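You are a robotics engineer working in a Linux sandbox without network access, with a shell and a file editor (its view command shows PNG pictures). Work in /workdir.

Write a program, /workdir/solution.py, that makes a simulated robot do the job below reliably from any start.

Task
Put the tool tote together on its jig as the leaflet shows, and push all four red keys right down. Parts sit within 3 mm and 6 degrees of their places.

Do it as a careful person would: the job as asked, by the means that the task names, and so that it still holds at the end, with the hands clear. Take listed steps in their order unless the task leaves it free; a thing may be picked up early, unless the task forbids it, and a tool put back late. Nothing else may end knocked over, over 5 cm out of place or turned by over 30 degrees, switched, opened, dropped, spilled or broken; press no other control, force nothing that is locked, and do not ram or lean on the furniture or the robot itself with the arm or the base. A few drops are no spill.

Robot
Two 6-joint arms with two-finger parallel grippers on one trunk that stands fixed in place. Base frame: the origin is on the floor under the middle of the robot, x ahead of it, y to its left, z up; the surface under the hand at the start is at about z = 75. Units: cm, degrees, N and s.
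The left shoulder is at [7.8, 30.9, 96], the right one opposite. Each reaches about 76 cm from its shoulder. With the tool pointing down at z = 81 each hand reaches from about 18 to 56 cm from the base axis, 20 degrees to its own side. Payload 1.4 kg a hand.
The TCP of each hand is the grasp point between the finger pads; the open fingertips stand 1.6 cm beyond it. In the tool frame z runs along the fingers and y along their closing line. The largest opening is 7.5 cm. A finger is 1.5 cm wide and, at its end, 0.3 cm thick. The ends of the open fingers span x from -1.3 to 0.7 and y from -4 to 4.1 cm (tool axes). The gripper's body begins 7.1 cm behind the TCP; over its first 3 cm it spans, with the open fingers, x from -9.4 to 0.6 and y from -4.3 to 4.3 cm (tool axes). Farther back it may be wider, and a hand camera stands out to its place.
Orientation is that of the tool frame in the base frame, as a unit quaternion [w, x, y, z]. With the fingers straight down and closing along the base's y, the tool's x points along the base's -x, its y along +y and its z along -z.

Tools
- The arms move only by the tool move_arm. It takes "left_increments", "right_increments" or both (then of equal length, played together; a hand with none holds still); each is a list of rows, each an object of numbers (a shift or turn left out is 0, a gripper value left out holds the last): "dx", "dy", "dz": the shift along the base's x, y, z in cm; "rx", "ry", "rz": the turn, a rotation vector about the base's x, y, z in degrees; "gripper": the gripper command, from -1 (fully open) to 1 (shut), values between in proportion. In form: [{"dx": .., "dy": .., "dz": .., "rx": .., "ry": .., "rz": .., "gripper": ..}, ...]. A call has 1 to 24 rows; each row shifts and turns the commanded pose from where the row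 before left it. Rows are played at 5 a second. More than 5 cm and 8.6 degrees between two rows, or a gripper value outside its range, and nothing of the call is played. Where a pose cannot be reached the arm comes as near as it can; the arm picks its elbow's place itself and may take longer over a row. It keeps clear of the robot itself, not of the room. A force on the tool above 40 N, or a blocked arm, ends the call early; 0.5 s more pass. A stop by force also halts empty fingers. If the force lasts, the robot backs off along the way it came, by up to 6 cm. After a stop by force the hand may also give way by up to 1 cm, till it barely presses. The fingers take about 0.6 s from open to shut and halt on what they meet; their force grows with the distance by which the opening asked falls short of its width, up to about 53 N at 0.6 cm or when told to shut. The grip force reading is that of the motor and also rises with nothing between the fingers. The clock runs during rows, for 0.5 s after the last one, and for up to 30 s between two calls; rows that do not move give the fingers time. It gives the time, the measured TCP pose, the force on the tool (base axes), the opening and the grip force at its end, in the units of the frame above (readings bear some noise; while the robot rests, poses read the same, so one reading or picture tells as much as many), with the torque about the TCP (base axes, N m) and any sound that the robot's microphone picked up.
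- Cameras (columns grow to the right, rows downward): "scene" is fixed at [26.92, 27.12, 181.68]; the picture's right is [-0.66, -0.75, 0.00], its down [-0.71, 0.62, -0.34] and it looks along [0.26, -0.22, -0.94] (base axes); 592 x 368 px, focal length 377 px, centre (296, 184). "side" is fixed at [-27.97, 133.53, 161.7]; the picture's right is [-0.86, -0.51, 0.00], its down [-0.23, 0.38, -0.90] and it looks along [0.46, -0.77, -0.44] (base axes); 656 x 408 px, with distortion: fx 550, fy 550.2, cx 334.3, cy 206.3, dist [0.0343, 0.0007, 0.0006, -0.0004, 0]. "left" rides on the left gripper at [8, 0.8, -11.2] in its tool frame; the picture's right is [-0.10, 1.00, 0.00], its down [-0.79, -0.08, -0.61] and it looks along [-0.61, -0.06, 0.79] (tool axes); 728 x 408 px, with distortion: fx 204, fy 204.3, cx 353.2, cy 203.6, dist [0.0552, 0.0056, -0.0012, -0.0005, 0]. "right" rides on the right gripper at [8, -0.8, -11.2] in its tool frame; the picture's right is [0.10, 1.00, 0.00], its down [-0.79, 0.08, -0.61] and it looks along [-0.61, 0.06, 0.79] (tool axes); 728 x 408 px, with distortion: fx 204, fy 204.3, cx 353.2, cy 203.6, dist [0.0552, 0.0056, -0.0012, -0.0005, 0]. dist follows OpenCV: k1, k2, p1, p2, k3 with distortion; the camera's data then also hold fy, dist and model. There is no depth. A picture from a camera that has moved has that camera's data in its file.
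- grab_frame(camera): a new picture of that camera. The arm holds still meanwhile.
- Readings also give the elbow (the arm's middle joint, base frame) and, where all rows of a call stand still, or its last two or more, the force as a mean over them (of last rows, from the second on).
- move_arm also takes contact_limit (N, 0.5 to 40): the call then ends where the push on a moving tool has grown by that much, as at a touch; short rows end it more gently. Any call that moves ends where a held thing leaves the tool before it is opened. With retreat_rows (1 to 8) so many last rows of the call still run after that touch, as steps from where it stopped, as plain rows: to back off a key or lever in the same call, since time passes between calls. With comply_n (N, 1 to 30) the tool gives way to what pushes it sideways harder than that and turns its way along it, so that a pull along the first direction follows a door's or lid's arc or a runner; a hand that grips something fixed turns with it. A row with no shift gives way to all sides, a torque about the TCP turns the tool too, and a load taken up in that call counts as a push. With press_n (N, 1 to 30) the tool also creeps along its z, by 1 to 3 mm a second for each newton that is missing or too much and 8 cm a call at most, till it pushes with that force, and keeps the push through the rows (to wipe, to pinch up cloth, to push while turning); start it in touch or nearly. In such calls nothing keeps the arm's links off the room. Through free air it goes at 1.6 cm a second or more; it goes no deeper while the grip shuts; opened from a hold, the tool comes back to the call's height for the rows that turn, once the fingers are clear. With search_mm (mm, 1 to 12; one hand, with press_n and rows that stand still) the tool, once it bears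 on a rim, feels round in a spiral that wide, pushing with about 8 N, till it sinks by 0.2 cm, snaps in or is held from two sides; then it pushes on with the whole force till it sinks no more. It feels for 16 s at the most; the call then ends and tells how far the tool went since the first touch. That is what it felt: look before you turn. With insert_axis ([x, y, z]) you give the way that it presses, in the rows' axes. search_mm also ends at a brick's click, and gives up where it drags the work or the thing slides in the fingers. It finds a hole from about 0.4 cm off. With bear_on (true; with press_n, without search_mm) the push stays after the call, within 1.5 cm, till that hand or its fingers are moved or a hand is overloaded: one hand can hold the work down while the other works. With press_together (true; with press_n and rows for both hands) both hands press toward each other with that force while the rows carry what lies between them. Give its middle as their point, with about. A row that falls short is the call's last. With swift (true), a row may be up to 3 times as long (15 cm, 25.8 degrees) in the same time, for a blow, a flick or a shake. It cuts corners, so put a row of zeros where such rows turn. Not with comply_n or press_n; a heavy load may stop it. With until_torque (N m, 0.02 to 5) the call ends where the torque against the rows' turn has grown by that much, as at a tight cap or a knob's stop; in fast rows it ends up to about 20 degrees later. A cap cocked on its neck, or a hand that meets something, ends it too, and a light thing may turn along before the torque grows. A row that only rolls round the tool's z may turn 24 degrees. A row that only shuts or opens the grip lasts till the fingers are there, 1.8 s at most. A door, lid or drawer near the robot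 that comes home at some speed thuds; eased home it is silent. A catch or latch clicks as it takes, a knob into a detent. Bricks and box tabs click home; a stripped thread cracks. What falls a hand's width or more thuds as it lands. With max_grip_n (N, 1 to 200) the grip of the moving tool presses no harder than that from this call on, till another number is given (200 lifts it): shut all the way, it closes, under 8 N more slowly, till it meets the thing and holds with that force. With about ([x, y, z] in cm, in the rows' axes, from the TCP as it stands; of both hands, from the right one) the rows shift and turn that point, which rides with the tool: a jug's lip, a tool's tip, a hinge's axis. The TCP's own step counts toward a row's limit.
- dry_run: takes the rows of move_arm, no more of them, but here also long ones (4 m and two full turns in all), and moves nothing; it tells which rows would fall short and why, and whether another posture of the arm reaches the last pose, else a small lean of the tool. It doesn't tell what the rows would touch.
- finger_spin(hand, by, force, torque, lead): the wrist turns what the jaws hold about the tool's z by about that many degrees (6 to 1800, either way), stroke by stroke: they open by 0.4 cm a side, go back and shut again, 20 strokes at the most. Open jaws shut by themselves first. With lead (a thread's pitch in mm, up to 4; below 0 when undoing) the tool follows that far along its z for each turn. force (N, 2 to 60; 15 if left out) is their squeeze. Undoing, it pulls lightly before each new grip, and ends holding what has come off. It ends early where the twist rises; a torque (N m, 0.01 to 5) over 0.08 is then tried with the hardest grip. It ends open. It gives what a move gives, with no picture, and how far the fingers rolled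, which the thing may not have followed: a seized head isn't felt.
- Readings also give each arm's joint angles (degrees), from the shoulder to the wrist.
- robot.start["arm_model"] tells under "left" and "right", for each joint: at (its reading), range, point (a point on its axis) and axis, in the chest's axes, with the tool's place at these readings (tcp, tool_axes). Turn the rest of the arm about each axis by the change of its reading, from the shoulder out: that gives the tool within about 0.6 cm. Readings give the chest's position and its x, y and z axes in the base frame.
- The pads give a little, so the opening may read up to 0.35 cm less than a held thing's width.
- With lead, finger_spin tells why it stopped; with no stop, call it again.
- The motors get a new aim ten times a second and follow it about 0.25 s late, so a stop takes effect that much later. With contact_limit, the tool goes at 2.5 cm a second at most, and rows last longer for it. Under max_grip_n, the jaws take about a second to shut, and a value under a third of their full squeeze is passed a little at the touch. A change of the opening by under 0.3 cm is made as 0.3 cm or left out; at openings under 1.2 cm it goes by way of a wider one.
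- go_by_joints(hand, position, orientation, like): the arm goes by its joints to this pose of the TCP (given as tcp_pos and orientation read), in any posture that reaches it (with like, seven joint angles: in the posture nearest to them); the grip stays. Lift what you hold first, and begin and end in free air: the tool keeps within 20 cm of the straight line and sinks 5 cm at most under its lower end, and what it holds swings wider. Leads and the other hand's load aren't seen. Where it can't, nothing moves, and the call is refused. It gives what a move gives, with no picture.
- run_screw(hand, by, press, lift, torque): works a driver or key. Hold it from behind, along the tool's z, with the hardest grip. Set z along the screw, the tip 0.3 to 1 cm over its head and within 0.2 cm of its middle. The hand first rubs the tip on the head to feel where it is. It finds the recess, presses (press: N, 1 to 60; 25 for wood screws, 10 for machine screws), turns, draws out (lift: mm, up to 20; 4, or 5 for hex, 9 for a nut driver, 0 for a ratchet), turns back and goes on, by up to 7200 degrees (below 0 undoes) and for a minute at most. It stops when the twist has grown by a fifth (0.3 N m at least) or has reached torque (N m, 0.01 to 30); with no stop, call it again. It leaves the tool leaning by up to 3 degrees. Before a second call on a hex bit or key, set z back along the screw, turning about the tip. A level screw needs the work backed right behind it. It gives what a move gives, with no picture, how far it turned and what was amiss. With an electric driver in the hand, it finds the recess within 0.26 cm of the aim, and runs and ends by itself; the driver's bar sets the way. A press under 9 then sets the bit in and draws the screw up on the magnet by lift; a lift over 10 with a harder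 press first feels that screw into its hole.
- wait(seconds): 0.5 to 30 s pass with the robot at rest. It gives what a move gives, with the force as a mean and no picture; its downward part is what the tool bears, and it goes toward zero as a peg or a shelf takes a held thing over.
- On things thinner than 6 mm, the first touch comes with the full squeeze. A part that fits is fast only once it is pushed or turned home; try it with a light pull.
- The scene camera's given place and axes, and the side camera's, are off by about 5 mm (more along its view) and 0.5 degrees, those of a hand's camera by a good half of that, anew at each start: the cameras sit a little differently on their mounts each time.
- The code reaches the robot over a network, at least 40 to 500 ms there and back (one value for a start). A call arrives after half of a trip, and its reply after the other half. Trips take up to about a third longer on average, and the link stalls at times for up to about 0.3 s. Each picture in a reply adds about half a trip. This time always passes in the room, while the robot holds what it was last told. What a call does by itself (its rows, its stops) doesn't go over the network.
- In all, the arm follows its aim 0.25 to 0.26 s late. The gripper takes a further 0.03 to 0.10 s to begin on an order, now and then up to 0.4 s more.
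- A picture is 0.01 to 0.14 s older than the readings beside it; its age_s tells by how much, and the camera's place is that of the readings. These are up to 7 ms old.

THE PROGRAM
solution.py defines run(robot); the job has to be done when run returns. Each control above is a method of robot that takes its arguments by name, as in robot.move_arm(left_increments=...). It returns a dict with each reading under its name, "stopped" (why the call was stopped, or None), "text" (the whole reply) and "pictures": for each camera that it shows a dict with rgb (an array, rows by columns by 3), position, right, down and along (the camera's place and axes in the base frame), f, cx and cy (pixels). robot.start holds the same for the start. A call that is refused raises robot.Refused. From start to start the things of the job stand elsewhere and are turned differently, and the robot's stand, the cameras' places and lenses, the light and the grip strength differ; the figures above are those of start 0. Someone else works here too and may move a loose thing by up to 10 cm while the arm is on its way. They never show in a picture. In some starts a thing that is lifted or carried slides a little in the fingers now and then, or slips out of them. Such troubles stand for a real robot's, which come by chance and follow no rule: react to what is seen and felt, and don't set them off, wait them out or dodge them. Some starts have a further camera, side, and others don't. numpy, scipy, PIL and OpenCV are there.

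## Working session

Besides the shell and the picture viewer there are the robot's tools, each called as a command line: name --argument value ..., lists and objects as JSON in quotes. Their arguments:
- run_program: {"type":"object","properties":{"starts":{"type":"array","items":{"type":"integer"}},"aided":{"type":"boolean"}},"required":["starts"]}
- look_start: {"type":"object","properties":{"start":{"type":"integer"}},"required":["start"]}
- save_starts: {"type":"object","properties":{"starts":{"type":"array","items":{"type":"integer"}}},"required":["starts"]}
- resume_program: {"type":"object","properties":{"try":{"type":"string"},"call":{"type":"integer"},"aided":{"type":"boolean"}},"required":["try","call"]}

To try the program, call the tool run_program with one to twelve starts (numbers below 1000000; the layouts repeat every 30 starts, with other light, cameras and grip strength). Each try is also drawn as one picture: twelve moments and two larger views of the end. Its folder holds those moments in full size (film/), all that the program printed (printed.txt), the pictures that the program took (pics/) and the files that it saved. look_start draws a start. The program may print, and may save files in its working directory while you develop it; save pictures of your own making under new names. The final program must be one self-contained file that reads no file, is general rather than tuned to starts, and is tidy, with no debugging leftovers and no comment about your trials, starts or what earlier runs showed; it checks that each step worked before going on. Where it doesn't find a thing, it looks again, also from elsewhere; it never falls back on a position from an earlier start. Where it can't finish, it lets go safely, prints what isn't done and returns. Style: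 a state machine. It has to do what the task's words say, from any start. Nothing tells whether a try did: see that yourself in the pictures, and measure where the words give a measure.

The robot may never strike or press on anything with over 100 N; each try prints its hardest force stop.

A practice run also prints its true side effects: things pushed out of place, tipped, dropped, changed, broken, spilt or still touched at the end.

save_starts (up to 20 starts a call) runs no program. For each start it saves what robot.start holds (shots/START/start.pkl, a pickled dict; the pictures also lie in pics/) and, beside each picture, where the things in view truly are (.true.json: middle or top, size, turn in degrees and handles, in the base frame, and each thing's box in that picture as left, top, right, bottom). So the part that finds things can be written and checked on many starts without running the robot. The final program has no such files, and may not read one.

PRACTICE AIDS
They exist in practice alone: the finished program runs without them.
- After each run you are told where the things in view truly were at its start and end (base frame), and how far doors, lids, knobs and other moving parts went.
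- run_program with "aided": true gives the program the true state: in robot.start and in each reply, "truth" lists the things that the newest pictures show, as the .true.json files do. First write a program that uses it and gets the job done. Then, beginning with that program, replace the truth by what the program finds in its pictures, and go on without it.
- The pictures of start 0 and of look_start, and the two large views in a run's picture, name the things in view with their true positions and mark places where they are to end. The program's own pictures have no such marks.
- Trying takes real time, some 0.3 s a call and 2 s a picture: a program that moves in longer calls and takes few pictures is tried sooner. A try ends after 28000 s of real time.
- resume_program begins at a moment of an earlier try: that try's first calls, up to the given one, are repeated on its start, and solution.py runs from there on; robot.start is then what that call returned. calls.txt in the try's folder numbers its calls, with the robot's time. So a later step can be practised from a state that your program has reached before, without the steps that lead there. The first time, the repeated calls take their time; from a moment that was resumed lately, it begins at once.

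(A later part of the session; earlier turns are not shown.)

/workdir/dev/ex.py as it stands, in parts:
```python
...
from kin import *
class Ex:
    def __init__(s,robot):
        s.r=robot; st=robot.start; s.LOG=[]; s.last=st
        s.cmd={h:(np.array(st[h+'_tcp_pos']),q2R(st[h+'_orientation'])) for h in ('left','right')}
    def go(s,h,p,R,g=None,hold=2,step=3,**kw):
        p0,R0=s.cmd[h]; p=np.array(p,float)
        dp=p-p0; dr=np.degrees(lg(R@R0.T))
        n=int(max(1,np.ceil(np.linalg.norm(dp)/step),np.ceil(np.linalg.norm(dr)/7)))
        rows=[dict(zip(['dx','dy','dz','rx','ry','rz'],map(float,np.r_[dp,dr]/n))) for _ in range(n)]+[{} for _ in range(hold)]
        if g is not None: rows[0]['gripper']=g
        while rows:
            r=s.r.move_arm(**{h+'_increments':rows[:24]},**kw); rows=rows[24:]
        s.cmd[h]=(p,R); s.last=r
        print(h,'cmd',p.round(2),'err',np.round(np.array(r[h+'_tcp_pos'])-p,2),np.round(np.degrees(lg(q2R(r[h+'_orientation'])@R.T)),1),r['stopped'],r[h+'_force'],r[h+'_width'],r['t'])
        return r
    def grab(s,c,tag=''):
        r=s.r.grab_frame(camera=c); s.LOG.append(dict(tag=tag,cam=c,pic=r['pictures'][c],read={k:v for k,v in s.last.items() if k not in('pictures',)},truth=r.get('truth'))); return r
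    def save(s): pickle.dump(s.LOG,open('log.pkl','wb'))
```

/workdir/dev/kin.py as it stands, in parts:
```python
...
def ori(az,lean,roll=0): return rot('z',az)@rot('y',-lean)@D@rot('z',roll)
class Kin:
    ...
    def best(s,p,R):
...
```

run_program --starts '[0]'

```text
start 0: the program ran to its end; ended at 105 s after 85 calls; force stops 0; side effects: none; picture: runs/004_start0/film.png
truly, at the start (base frame, cm): tote end middle [56.5, -29.2, 83.4], turned -90.0 degrees; tote handle middle [50.5, 38.5, 76.9], turned -172.0 degrees; tote end middle [56.5, 15.2, 83.4], turned 90.0 degrees; tenon key middle [46.9, 28.2, 76.8], turned -107.0 degrees; tote side middle [51.5, -37.0, 78.6], turned 0.0 degrees; tenon key middle [45.8, 20.2, 76.8], turned 57.0 degrees; tote side middle [51.5, -43.0, 78.6], turned 180.0 degrees; tenon key middle [47.5, 14.7, 76.8], turned -30.0 degrees; tote divider middle [56.5, 22.0, 78.5], turned 0.0 degrees; tenon key middle [39.6, 7.3, 76.8], turned 135.0 degrees; tote divider middle [56.5, 27.5, 78.5], turned 0.0 degrees; tote bottom middle [51.5, -7.0, 78.7], turned -90.0 degrees; tool tote jig board middle [49.0, -7.0, 77.2], turned -90.0 degrees
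truly, at the end (base frame, cm): tote end middle [56.5, -29.2, 83.4], turned -90.0 degrees; tote handle middle [50.5, 38.5, 76.9], turned -172.0 degrees; tote end middle [56.5, 15.2, 83.4], turned 90.0 degrees; tenon key middle [46.9, 28.2, 76.8], turned -107.0 degrees; tote side middle [51.5, -37.0, 78.6], turned 0.0 degrees; tenon key middle [45.8, 20.2, 76.8], turned 57.0 degrees; tote side middle [51.5, -43.0, 78.6], turned 180.0 degrees; tenon key middle [47.5, 14.7, 76.8], turned -30.0 degrees; tote divider middle [56.5, 22.0, 78.5], turned 0.0 degrees; tenon key middle [39.6, 7.3, 76.8], turned 135.0 degrees; tote divider middle [56.5, 27.5, 78.5], turned 0.0 degrees; tote bottom middle [51.5, -7.0, 78.7], turned -90.0 degrees; tool tote jig board middle [49.0, -7.0, 77.2], turned -90.0 degrees
[70. 26. 96.] err [-0.1   0.19  0.27] [ 0.1 -0.3 -0.2] None [0.8, -0.5, 1.2] 7.51 57.2
left cmd [70. 26. 98.] err [-0.18  0.09 -0.36] [0.2 0.3 0.1] None [-9.9, 0.7, -2.6] 7.51 58.4
left cmd [30. 43. 98.] err [-0.1  -0.09 -0.22] [-0.2  0.2 -0.2] None [3.8, 1.8, 2.1] 7.51 62.0
left cmd [30. 43. 98.] err [-0.08 -0.1  -0.24] [-0.2  0.2 -0.2] None [1.5, 0.6, 0.0] 7.51 63.4
right cmd [ 28.5  -17.34  98.  ] err [ 0.07  0.01 -0.1 ] [0. 0. 0.] None [2.9, 1.9, 2.3] 7.51 64.5
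right cmd [53.  6. 98.] err [-0.09 -0.16  0.11] [-0.  -0.3 -0.5] None [-4.5, -1.9, -0.2] 7.51 67.6
right cmd [53.  6. 88.] err [-0.03 -0.03  0.28] [-0.  -0.2 -0.3] None [0.3, 0.1, -0.2] 7.51 69.6
right cmd [53.  6. 98.] err [ 0.   -0.14 -0.44] [-0.4  0.2 -0.4] None [-5.2, -2.6, -2.2] 7.51 71.3
right cmd [51. -7. 98.] err [-0.15  0.21 -0.25] [0.  0.1 0.4] None [-6.1, -2.5, -3.4] 7.51 73.5
right cmd [51. -7. 86.] err [-0.11  0.09  0.28] [ 0.2 -0.2  0.1] None [0.8, 0.5, 1.1] 7.51 75.5
right cmd [51. -7. 98.] err [-0.16  0.   -0.01] [ 0.1 -0.2  0.2] None [-4.8, -1.9, -2.5] 7.51 77.2
right cmd [ 50. -17.  98.] err [-0.01  0.13 -0.33] [-0.2 -0.2 -0.1] None [-5.5, -1.8, -2.9] 7.51 78.8
right cmd [ 50. -17.  84.] err [ 0.04 -0.09  0.26] [ 0.  -0.6 -0.3] None [-0.4, -0.9, 0.9] 7.51 81.0
right cmd [ 50. -17.  98.] err [-0.04 -0.1  -0.26] [-0.2  0.1 -0.2] None [-1.6, 0.0, -3.5] 7.51 82.9
right cmd [ 51. -40.  98.] err [ 0.03  0.09 -0.05] [-0.4 -0.2 -0.2] None [-3.7, 1.2, -2.3] 7.51 85.1
right cmd [ 51. -40.  86.] err [ 0.   -0.15  0.17] [-0.6 -0.3 -0.1] None [-0.1, 1.0, 1.7] 7.51 87.1
no right [49, -41, 86] 70 35
right cmd [ 51. -40.  98.] err [-0.17 -0.32 -0.12] [-0.1  0.  -0.2] None [-7.8, 1.6, -3.8] 7.51 88.8
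right cmd [ 45. -39.  98.] err [ 0.   -0.35 -0.19] [ 0.   0.2 -0.1] None [-4.5, 0.1, -3.3] 7.51 91.2
right cmd [ 45. -39.  85.] err [ 0.14 -0.25  0.34] [ 0.1 -0.2 -0. ] None [0.4, 0.9, 0.9] 7.51 93.3
right cmd [ 45. -39.  98.] err [-0.11 -0.2  -0.31] [ 0.2  0.5 -0.1] None [-2.2, 0.6, -1.7] 7.51 95.2
right cmd [ 52. -24.  98.] err [-0.09 -0.07  0.14] [ 0.3 -0.  -0.2] None [-6.1, -1.9, -2.3] 7.51 97.0
right cmd [ 52. -24.  92.] err [-0.12  0.    0.13] [ 0.3 -0.2 -0. ] None [0.5, 0.2, 0.5] 7.51 98.7
right cmd [ 52. -24.  98.] err [-0.22 -0.2  -0.55] [ 0.1  0.7 -0.2] None [-4.2, -0.9, -2.9] 7.51 100.0
right cmd [ 46. -14.  98.] err [ 0.06 -0.26 -0.13] [ 0.1  0.2 -0.5] None [3.3, 0.9, 0.4] 7.51 102.2
right cmd [ 46.  -14.   82.5] err [-0.01 -0.19  0.22] [ 0.1 -0.1 -0.4] None [0.7, -0.4, 0.5] 7.51 104.6
```

```bash
cd /workdir; cat > dev/sheet.py <<'E'
import sys,pickle,cv2,numpy as np
L=pickle.load(open(sys.argv[1]+'/log.pkl','rb'))
idx=[int(a) for a in sys.argv[2].split(',')]
sc=float(sys.argv[3]) if len(sys.argv)>3 else 1
nc=int(sys.argv[4]) if len(sys.argv)>4 else 2
ims=[]
for i in idx:
    im=L[i]['pic']['rgb'][:,:,::-1]
    if L[i]['cam'] in('left','right'): im=im[::-1,::-1]
    im=cv2.resize(np.ascontiguousarray(im),(int(728*sc),int(408*sc)),interpolation=cv2.INTER_CUBIC)
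    cv2.putText(im,f"{i} {L[i]['tag']}",(5,15),0,0.5,(0,255,255),1); ims.append(im)
while len(ims)%nc: ims.append(ims[0]*0)
cv2.imwrite('v/a.png',np.vstack([np.hstack(ims[i:i+nc]) for i in range(0,len(ims),nc)]))
E
python3 dev/sheet.py runs/004_start0 0,2,4,6,8,10,12,14; cp v/a.png v/b.png;  python3 dev/sheet.py runs/004_start0 16,20,22,24,26,28,30,32
```

```text
(no output)
```

View /workdir/v/b.png

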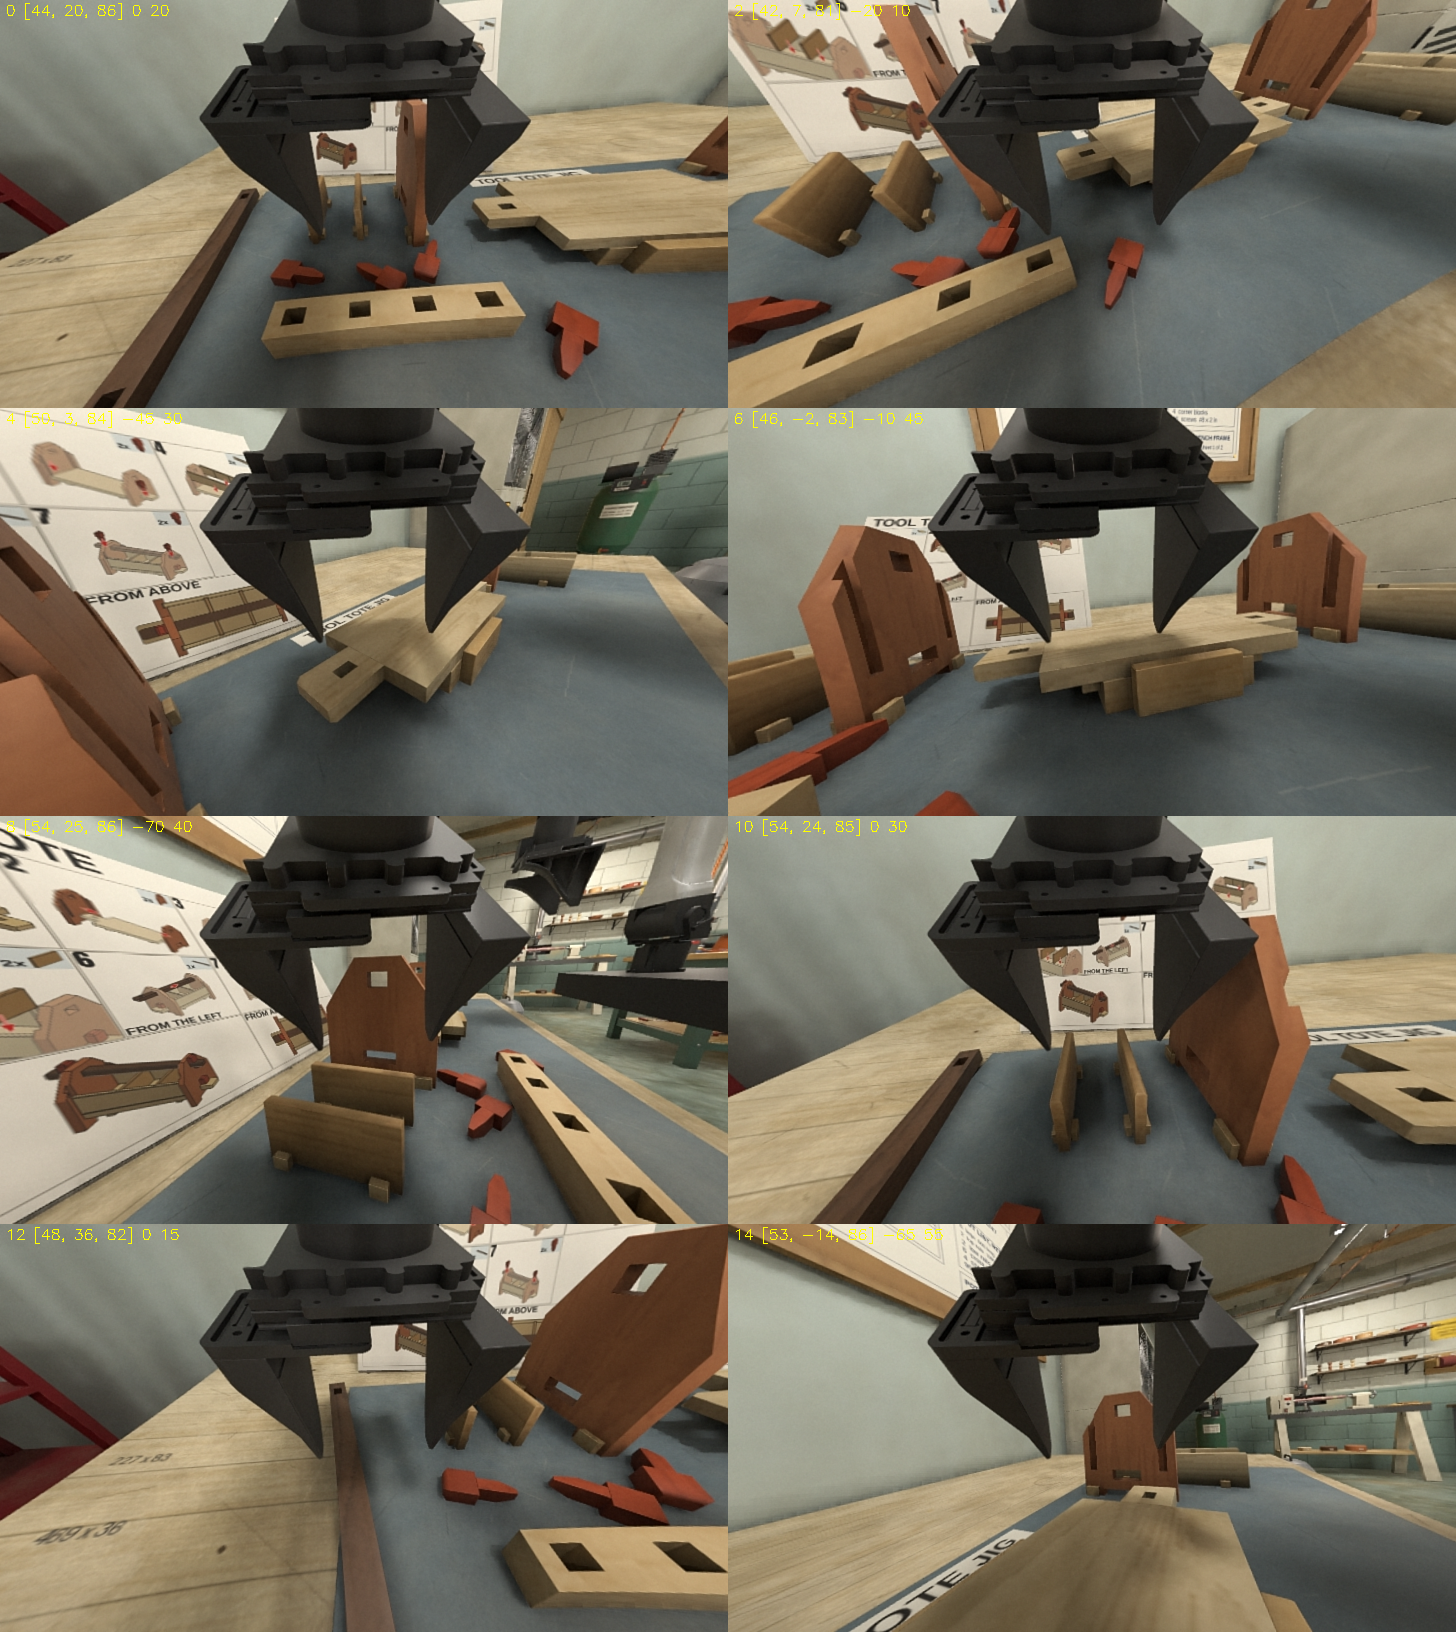

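View /workdir/v/a.png

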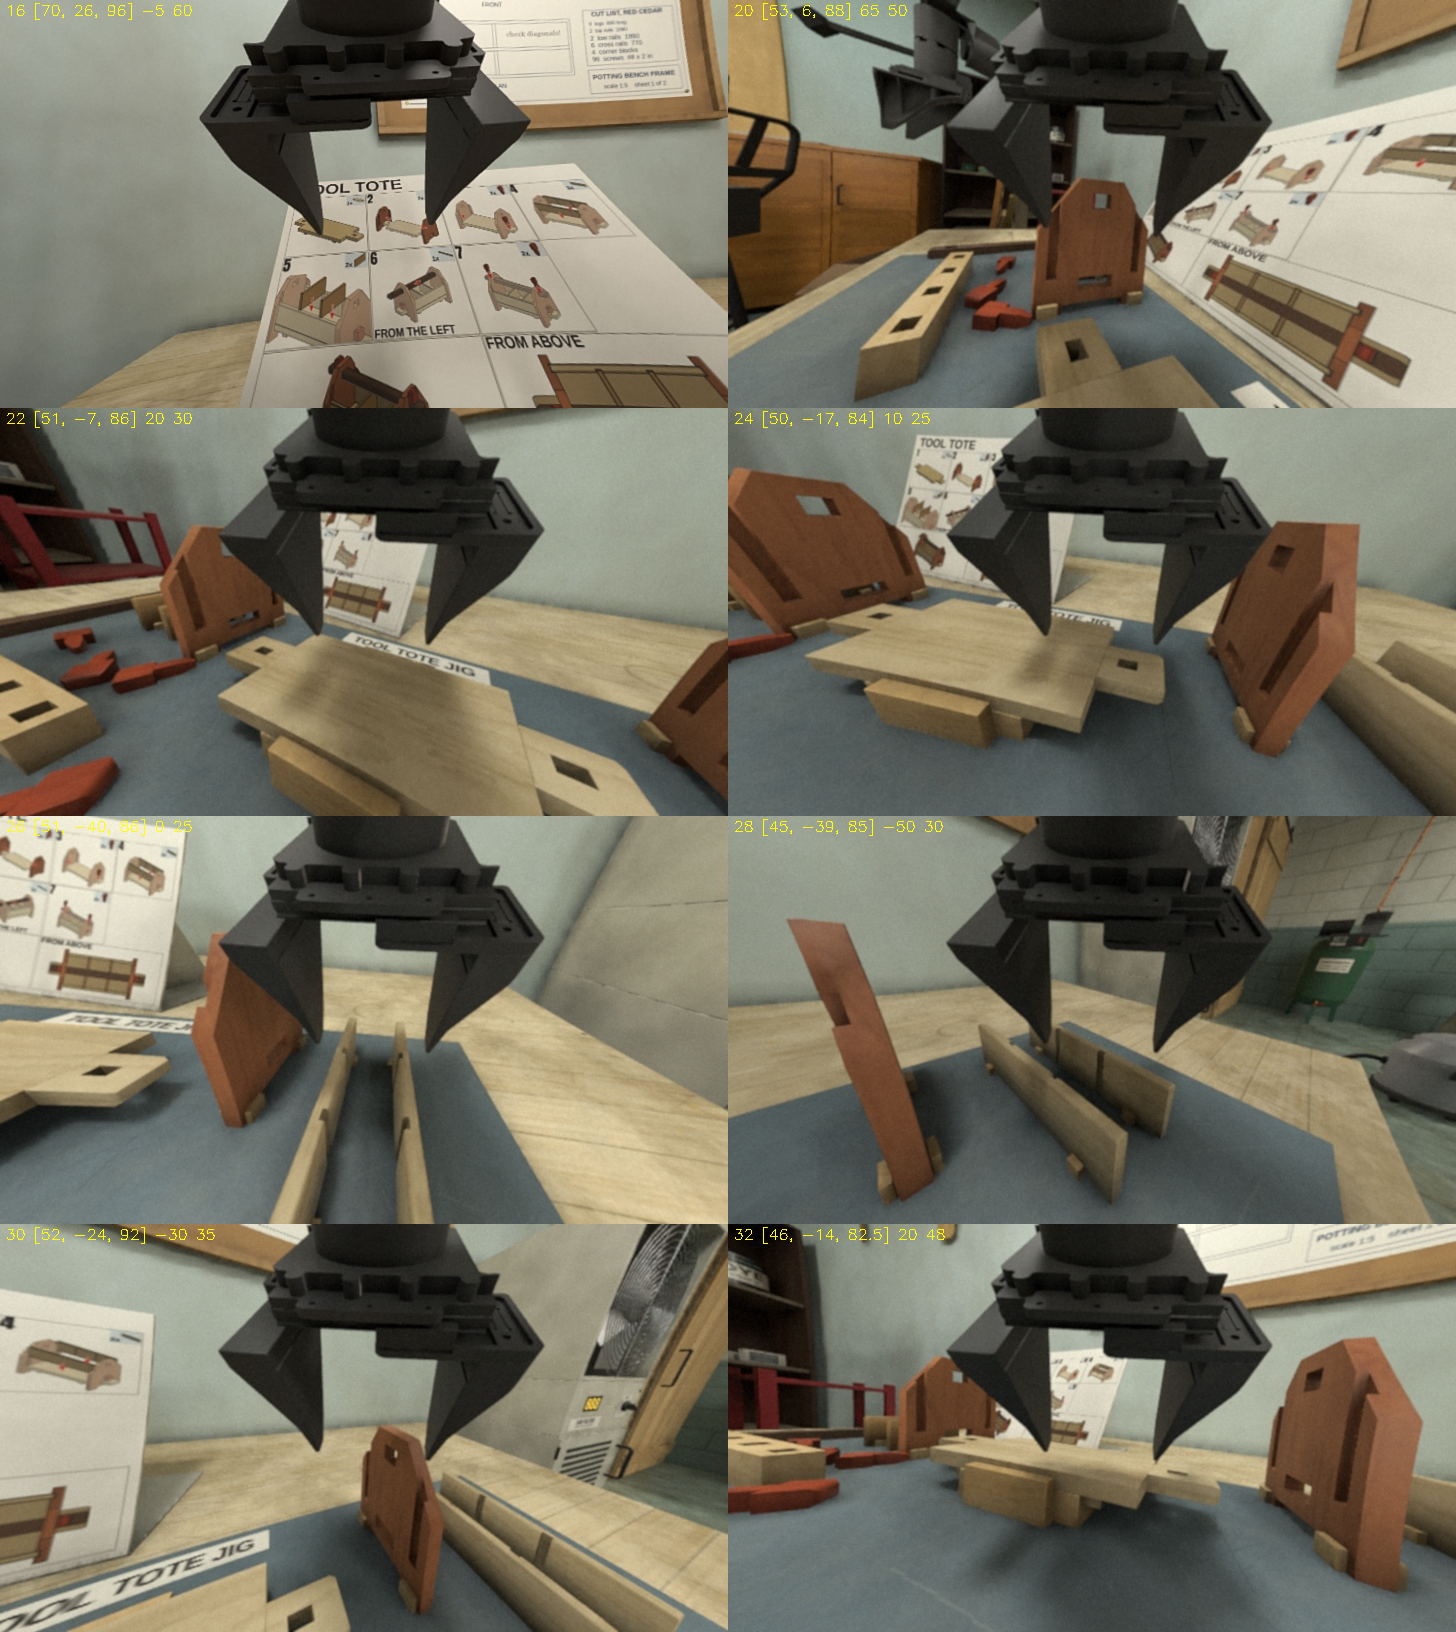

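```bash
cd /workdir; cat > dev/zoom.py <<'E'
import sys,pickle,cv2,numpy as np
L=pickle.load(open(sys.argv[1]+'/log.pkl','rb'))
ims=[]
W,H=int(sys.argv[2]),int(sys.argv[3])
for a in sys.argv[4:]:
    i,x,y,sc=[int(v) for v in a.split(',')]
    im=L[i]['pic']['rgb'][:,:,::-1]
    if L[i]['cam'] in('left','right'): im=im[::-1,::-1]
    M=np.array([[sc,0,W/2-sc*x],[0,sc,H/2-sc*y]],float)
    im=cv2.warpAffine(np.ascontiguousarray(im),M,(W,H),flags=cv2.INTER_CUBIC)
    im=(255*(im/255.)**0.7).astype(np.uint8)
    cv2.putText(im,a,(5,15),0,0.5,(0,255,255),1); ims.append(im)
nc=max(1,1600//W)
while len(ims)%nc and len(ims)>nc: ims.append(ims[0]*0)
cv2.imwrite('v/a.png',np.vstack([np.hstack(ims[i:i+nc]) for i in range(0,len(ims),nc)]))
E
python3 dev/zoom.py runs/004_start0 520 420 0,575,340,5 12,480,262,5 12,610,270,4 2,395,272,5 8,490,295,6 4,345,265,4 6,145,260,3 6,570,170,3 10,370,275,3
```

```text
(no output)
```

View /workdir/v/a.png

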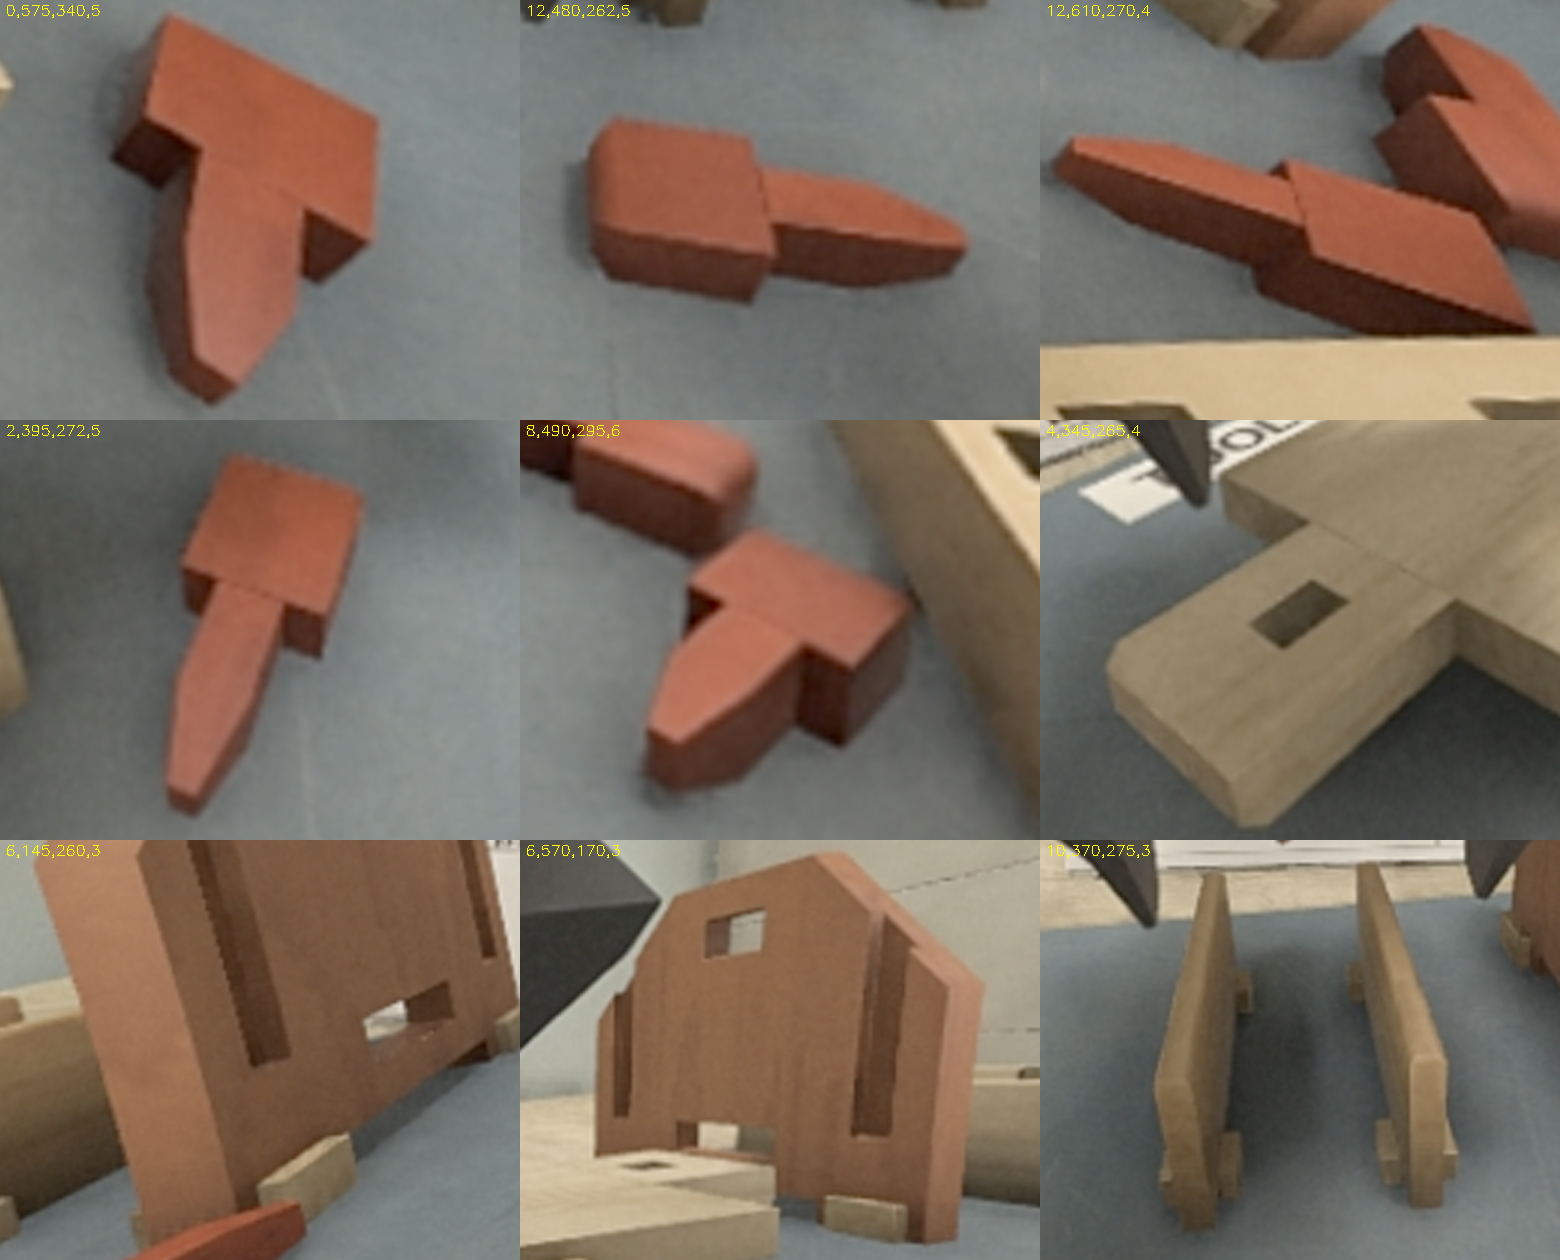

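```bash
cd /workdir; cat > solution.py <<'E'
import sys; sys.path.insert(0,'/workdir/dev')
from ex import *
def run(robot):
    e=Ex(robot); K={h:Kin(robot.start,h) for h in ('left','right')}
    def view(h,c,az,lean,roll=0,up=98):
        R=ori(az,lean,roll); p=np.array(c)-R@np.array([8,0.8 if h=='left' else -0.8,-11.2])
        if K[h].best(p,R)[1]>0.05 or K[h].best([p[0],p[1],up],R)[1]>0.05: print('no',h,p,az,lean); return
        p0,R0=e.cmd[h]
        e.go(h,[p0[0],p0[1],up],R0,hold=0); e.go(h,[p[0],p[1],up],R,hold=0); e.go(h,p,R,hold=3,step=2); e.grab(h,f'{c} {az} {lean}')
    view('left',[33,7.3,80.5],0,58)
    view('left',[35,11,80.5],-45,58)
    view('left',[40,14,82.5],-80,55)
    view('left',[47,9,83],-25,55)
    view('left',[31,36,81],0,60)
    view('left',[36,43,81],-70,60)
    view('left',[47,25,82.5],5,60)
    view('left',[40,29,83],5,55)
    view('left',[36,20,84],0,45)
    e.go('left',[30,43,98],ori(0,0))
    view('right',[38,1,80.5],70,60)
    view('right',[35,3,80.5],40,60)
    view('right',[43,-40,85],0,50)
    view('right',[37,-40,81],0,65)
    view('right',[45,-22,83],15,55)
    view('right',[38,-8,80.5],15,65)
    e.save()
    import os; os.system('true')
E
sed -i 's/^        print(h,.cmd./        if s.V: print(h,"cmd"/; s/^class Ex:/class Ex:\n    V=False/' dev/ex.py; sed -i '/os.system/d' solution.py
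```

```text
(no output)
```

run_program --starts '[0]'

```text
start 0: the program ran to its end; ended at 108 s after 61 calls; force stops 0; side effects: none; picture: runs/005_start0/film.png
truly, at the start (base frame, cm): tote end middle [56.5, -29.2, 83.4], turned -90.0 degrees; tote handle middle [50.5, 38.5, 76.9], turned -172.0 degrees; tote end middle [56.5, 15.2, 83.4], turned 90.0 degrees; tenon key middle [46.9, 28.2, 76.8], turned -107.0 degrees; tote side middle [51.5, -37.0, 78.6], turned 0.0 degrees; tenon key middle [45.8, 20.2, 76.8], turned 57.0 degrees; tote side middle [51.5, -43.0, 78.6], turned 180.0 degrees; tenon key middle [47.5, 14.7, 76.8], turned -30.0 degrees; tote divider middle [56.5, 22.0, 78.5], turned 0.0 degrees; tenon key middle [39.6, 7.3, 76.8], turned 135.0 degrees; tote divider middle [56.5, 27.5, 78.5], turned 0.0 degrees; tote bottom middle [51.5, -7.0, 78.7], turned -90.0 degrees; tool tote jig board middle [49.0, -7.0, 77.2], turned -90.0 degrees
truly, at the end (base frame, cm): tote end middle [56.5, -29.2, 83.4], turned -90.0 degrees; tote handle middle [50.5, 38.5, 76.9], turned -172.0 degrees; tote end middle [60.6, 9.1, 77.6], turned -94.0 degrees; tenon key middle [46.9, 28.2, 76.8], turned -107.0 degrees; tote side middle [51.5, -37.0, 78.6], turned 0.0 degrees; tenon key middle [45.8, 20.2, 76.8], turned 57.0 degrees; tote side middle [51.5, -43.0, 78.6], turned 180.0 degrees; tenon key middle [47.5, 14.7, 76.8], turned -30.0 degrees; tote divider middle [56.5, 22.0, 78.5], turned 0.0 degrees; tenon key middle [39.6, 7.3, 76.8], turned 135.0 degrees; tote divider middle [56.5, 27.5, 78.5], turned 0.0 degrees; tote bottom middle [51.5, -7.1, 78.7], turned -90.0 degrees; tool tote jig board middle [49.0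, -7.0, 77.2], turned -90.0 degrees; tool tote leaflet middle [80.9, 15.7, 88.3], turned -96.0 degrees
```

```bash
cd /workdir; cat runs/005_start0/printed.txt; python3 dev/sheet.py runs/005_start0 0,1,2,3,4,5,6,8,9,10,11,12 0.8 3
```

```text
(no output)
```

View /workdir/v/a.png

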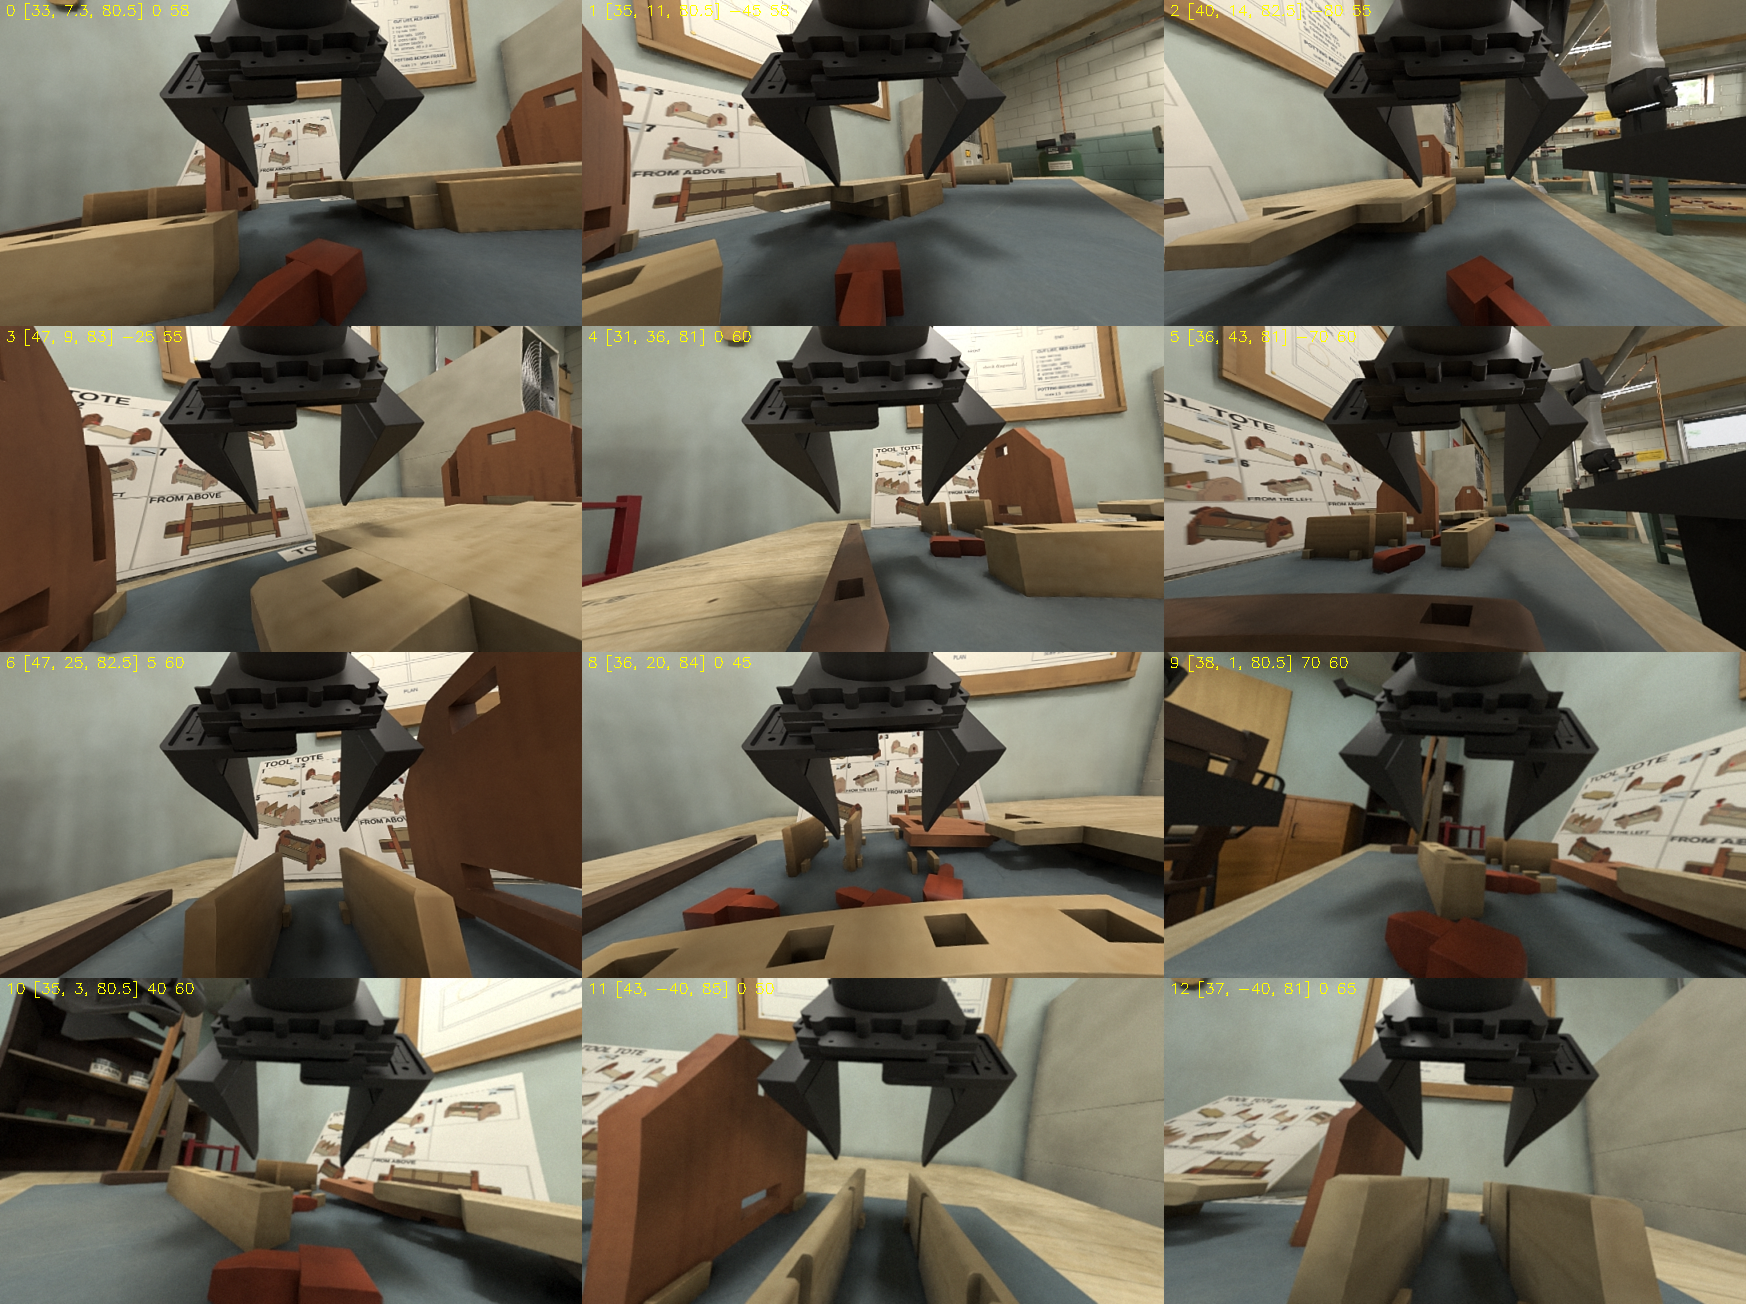

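```bash
cd /workdir; sed -i 's/\*\*0.7/**0.55/' dev/zoom.py; python3 dev/zoom.py runs/005_start0 520 380 0,375,350,3 1,358,350,3 10,370,360,2 9,365,360,3 2,415,360,3 5,295,290,7 4,470,275,7 8,185,320,4 4,335,335,4
```

```text
(no output)
```

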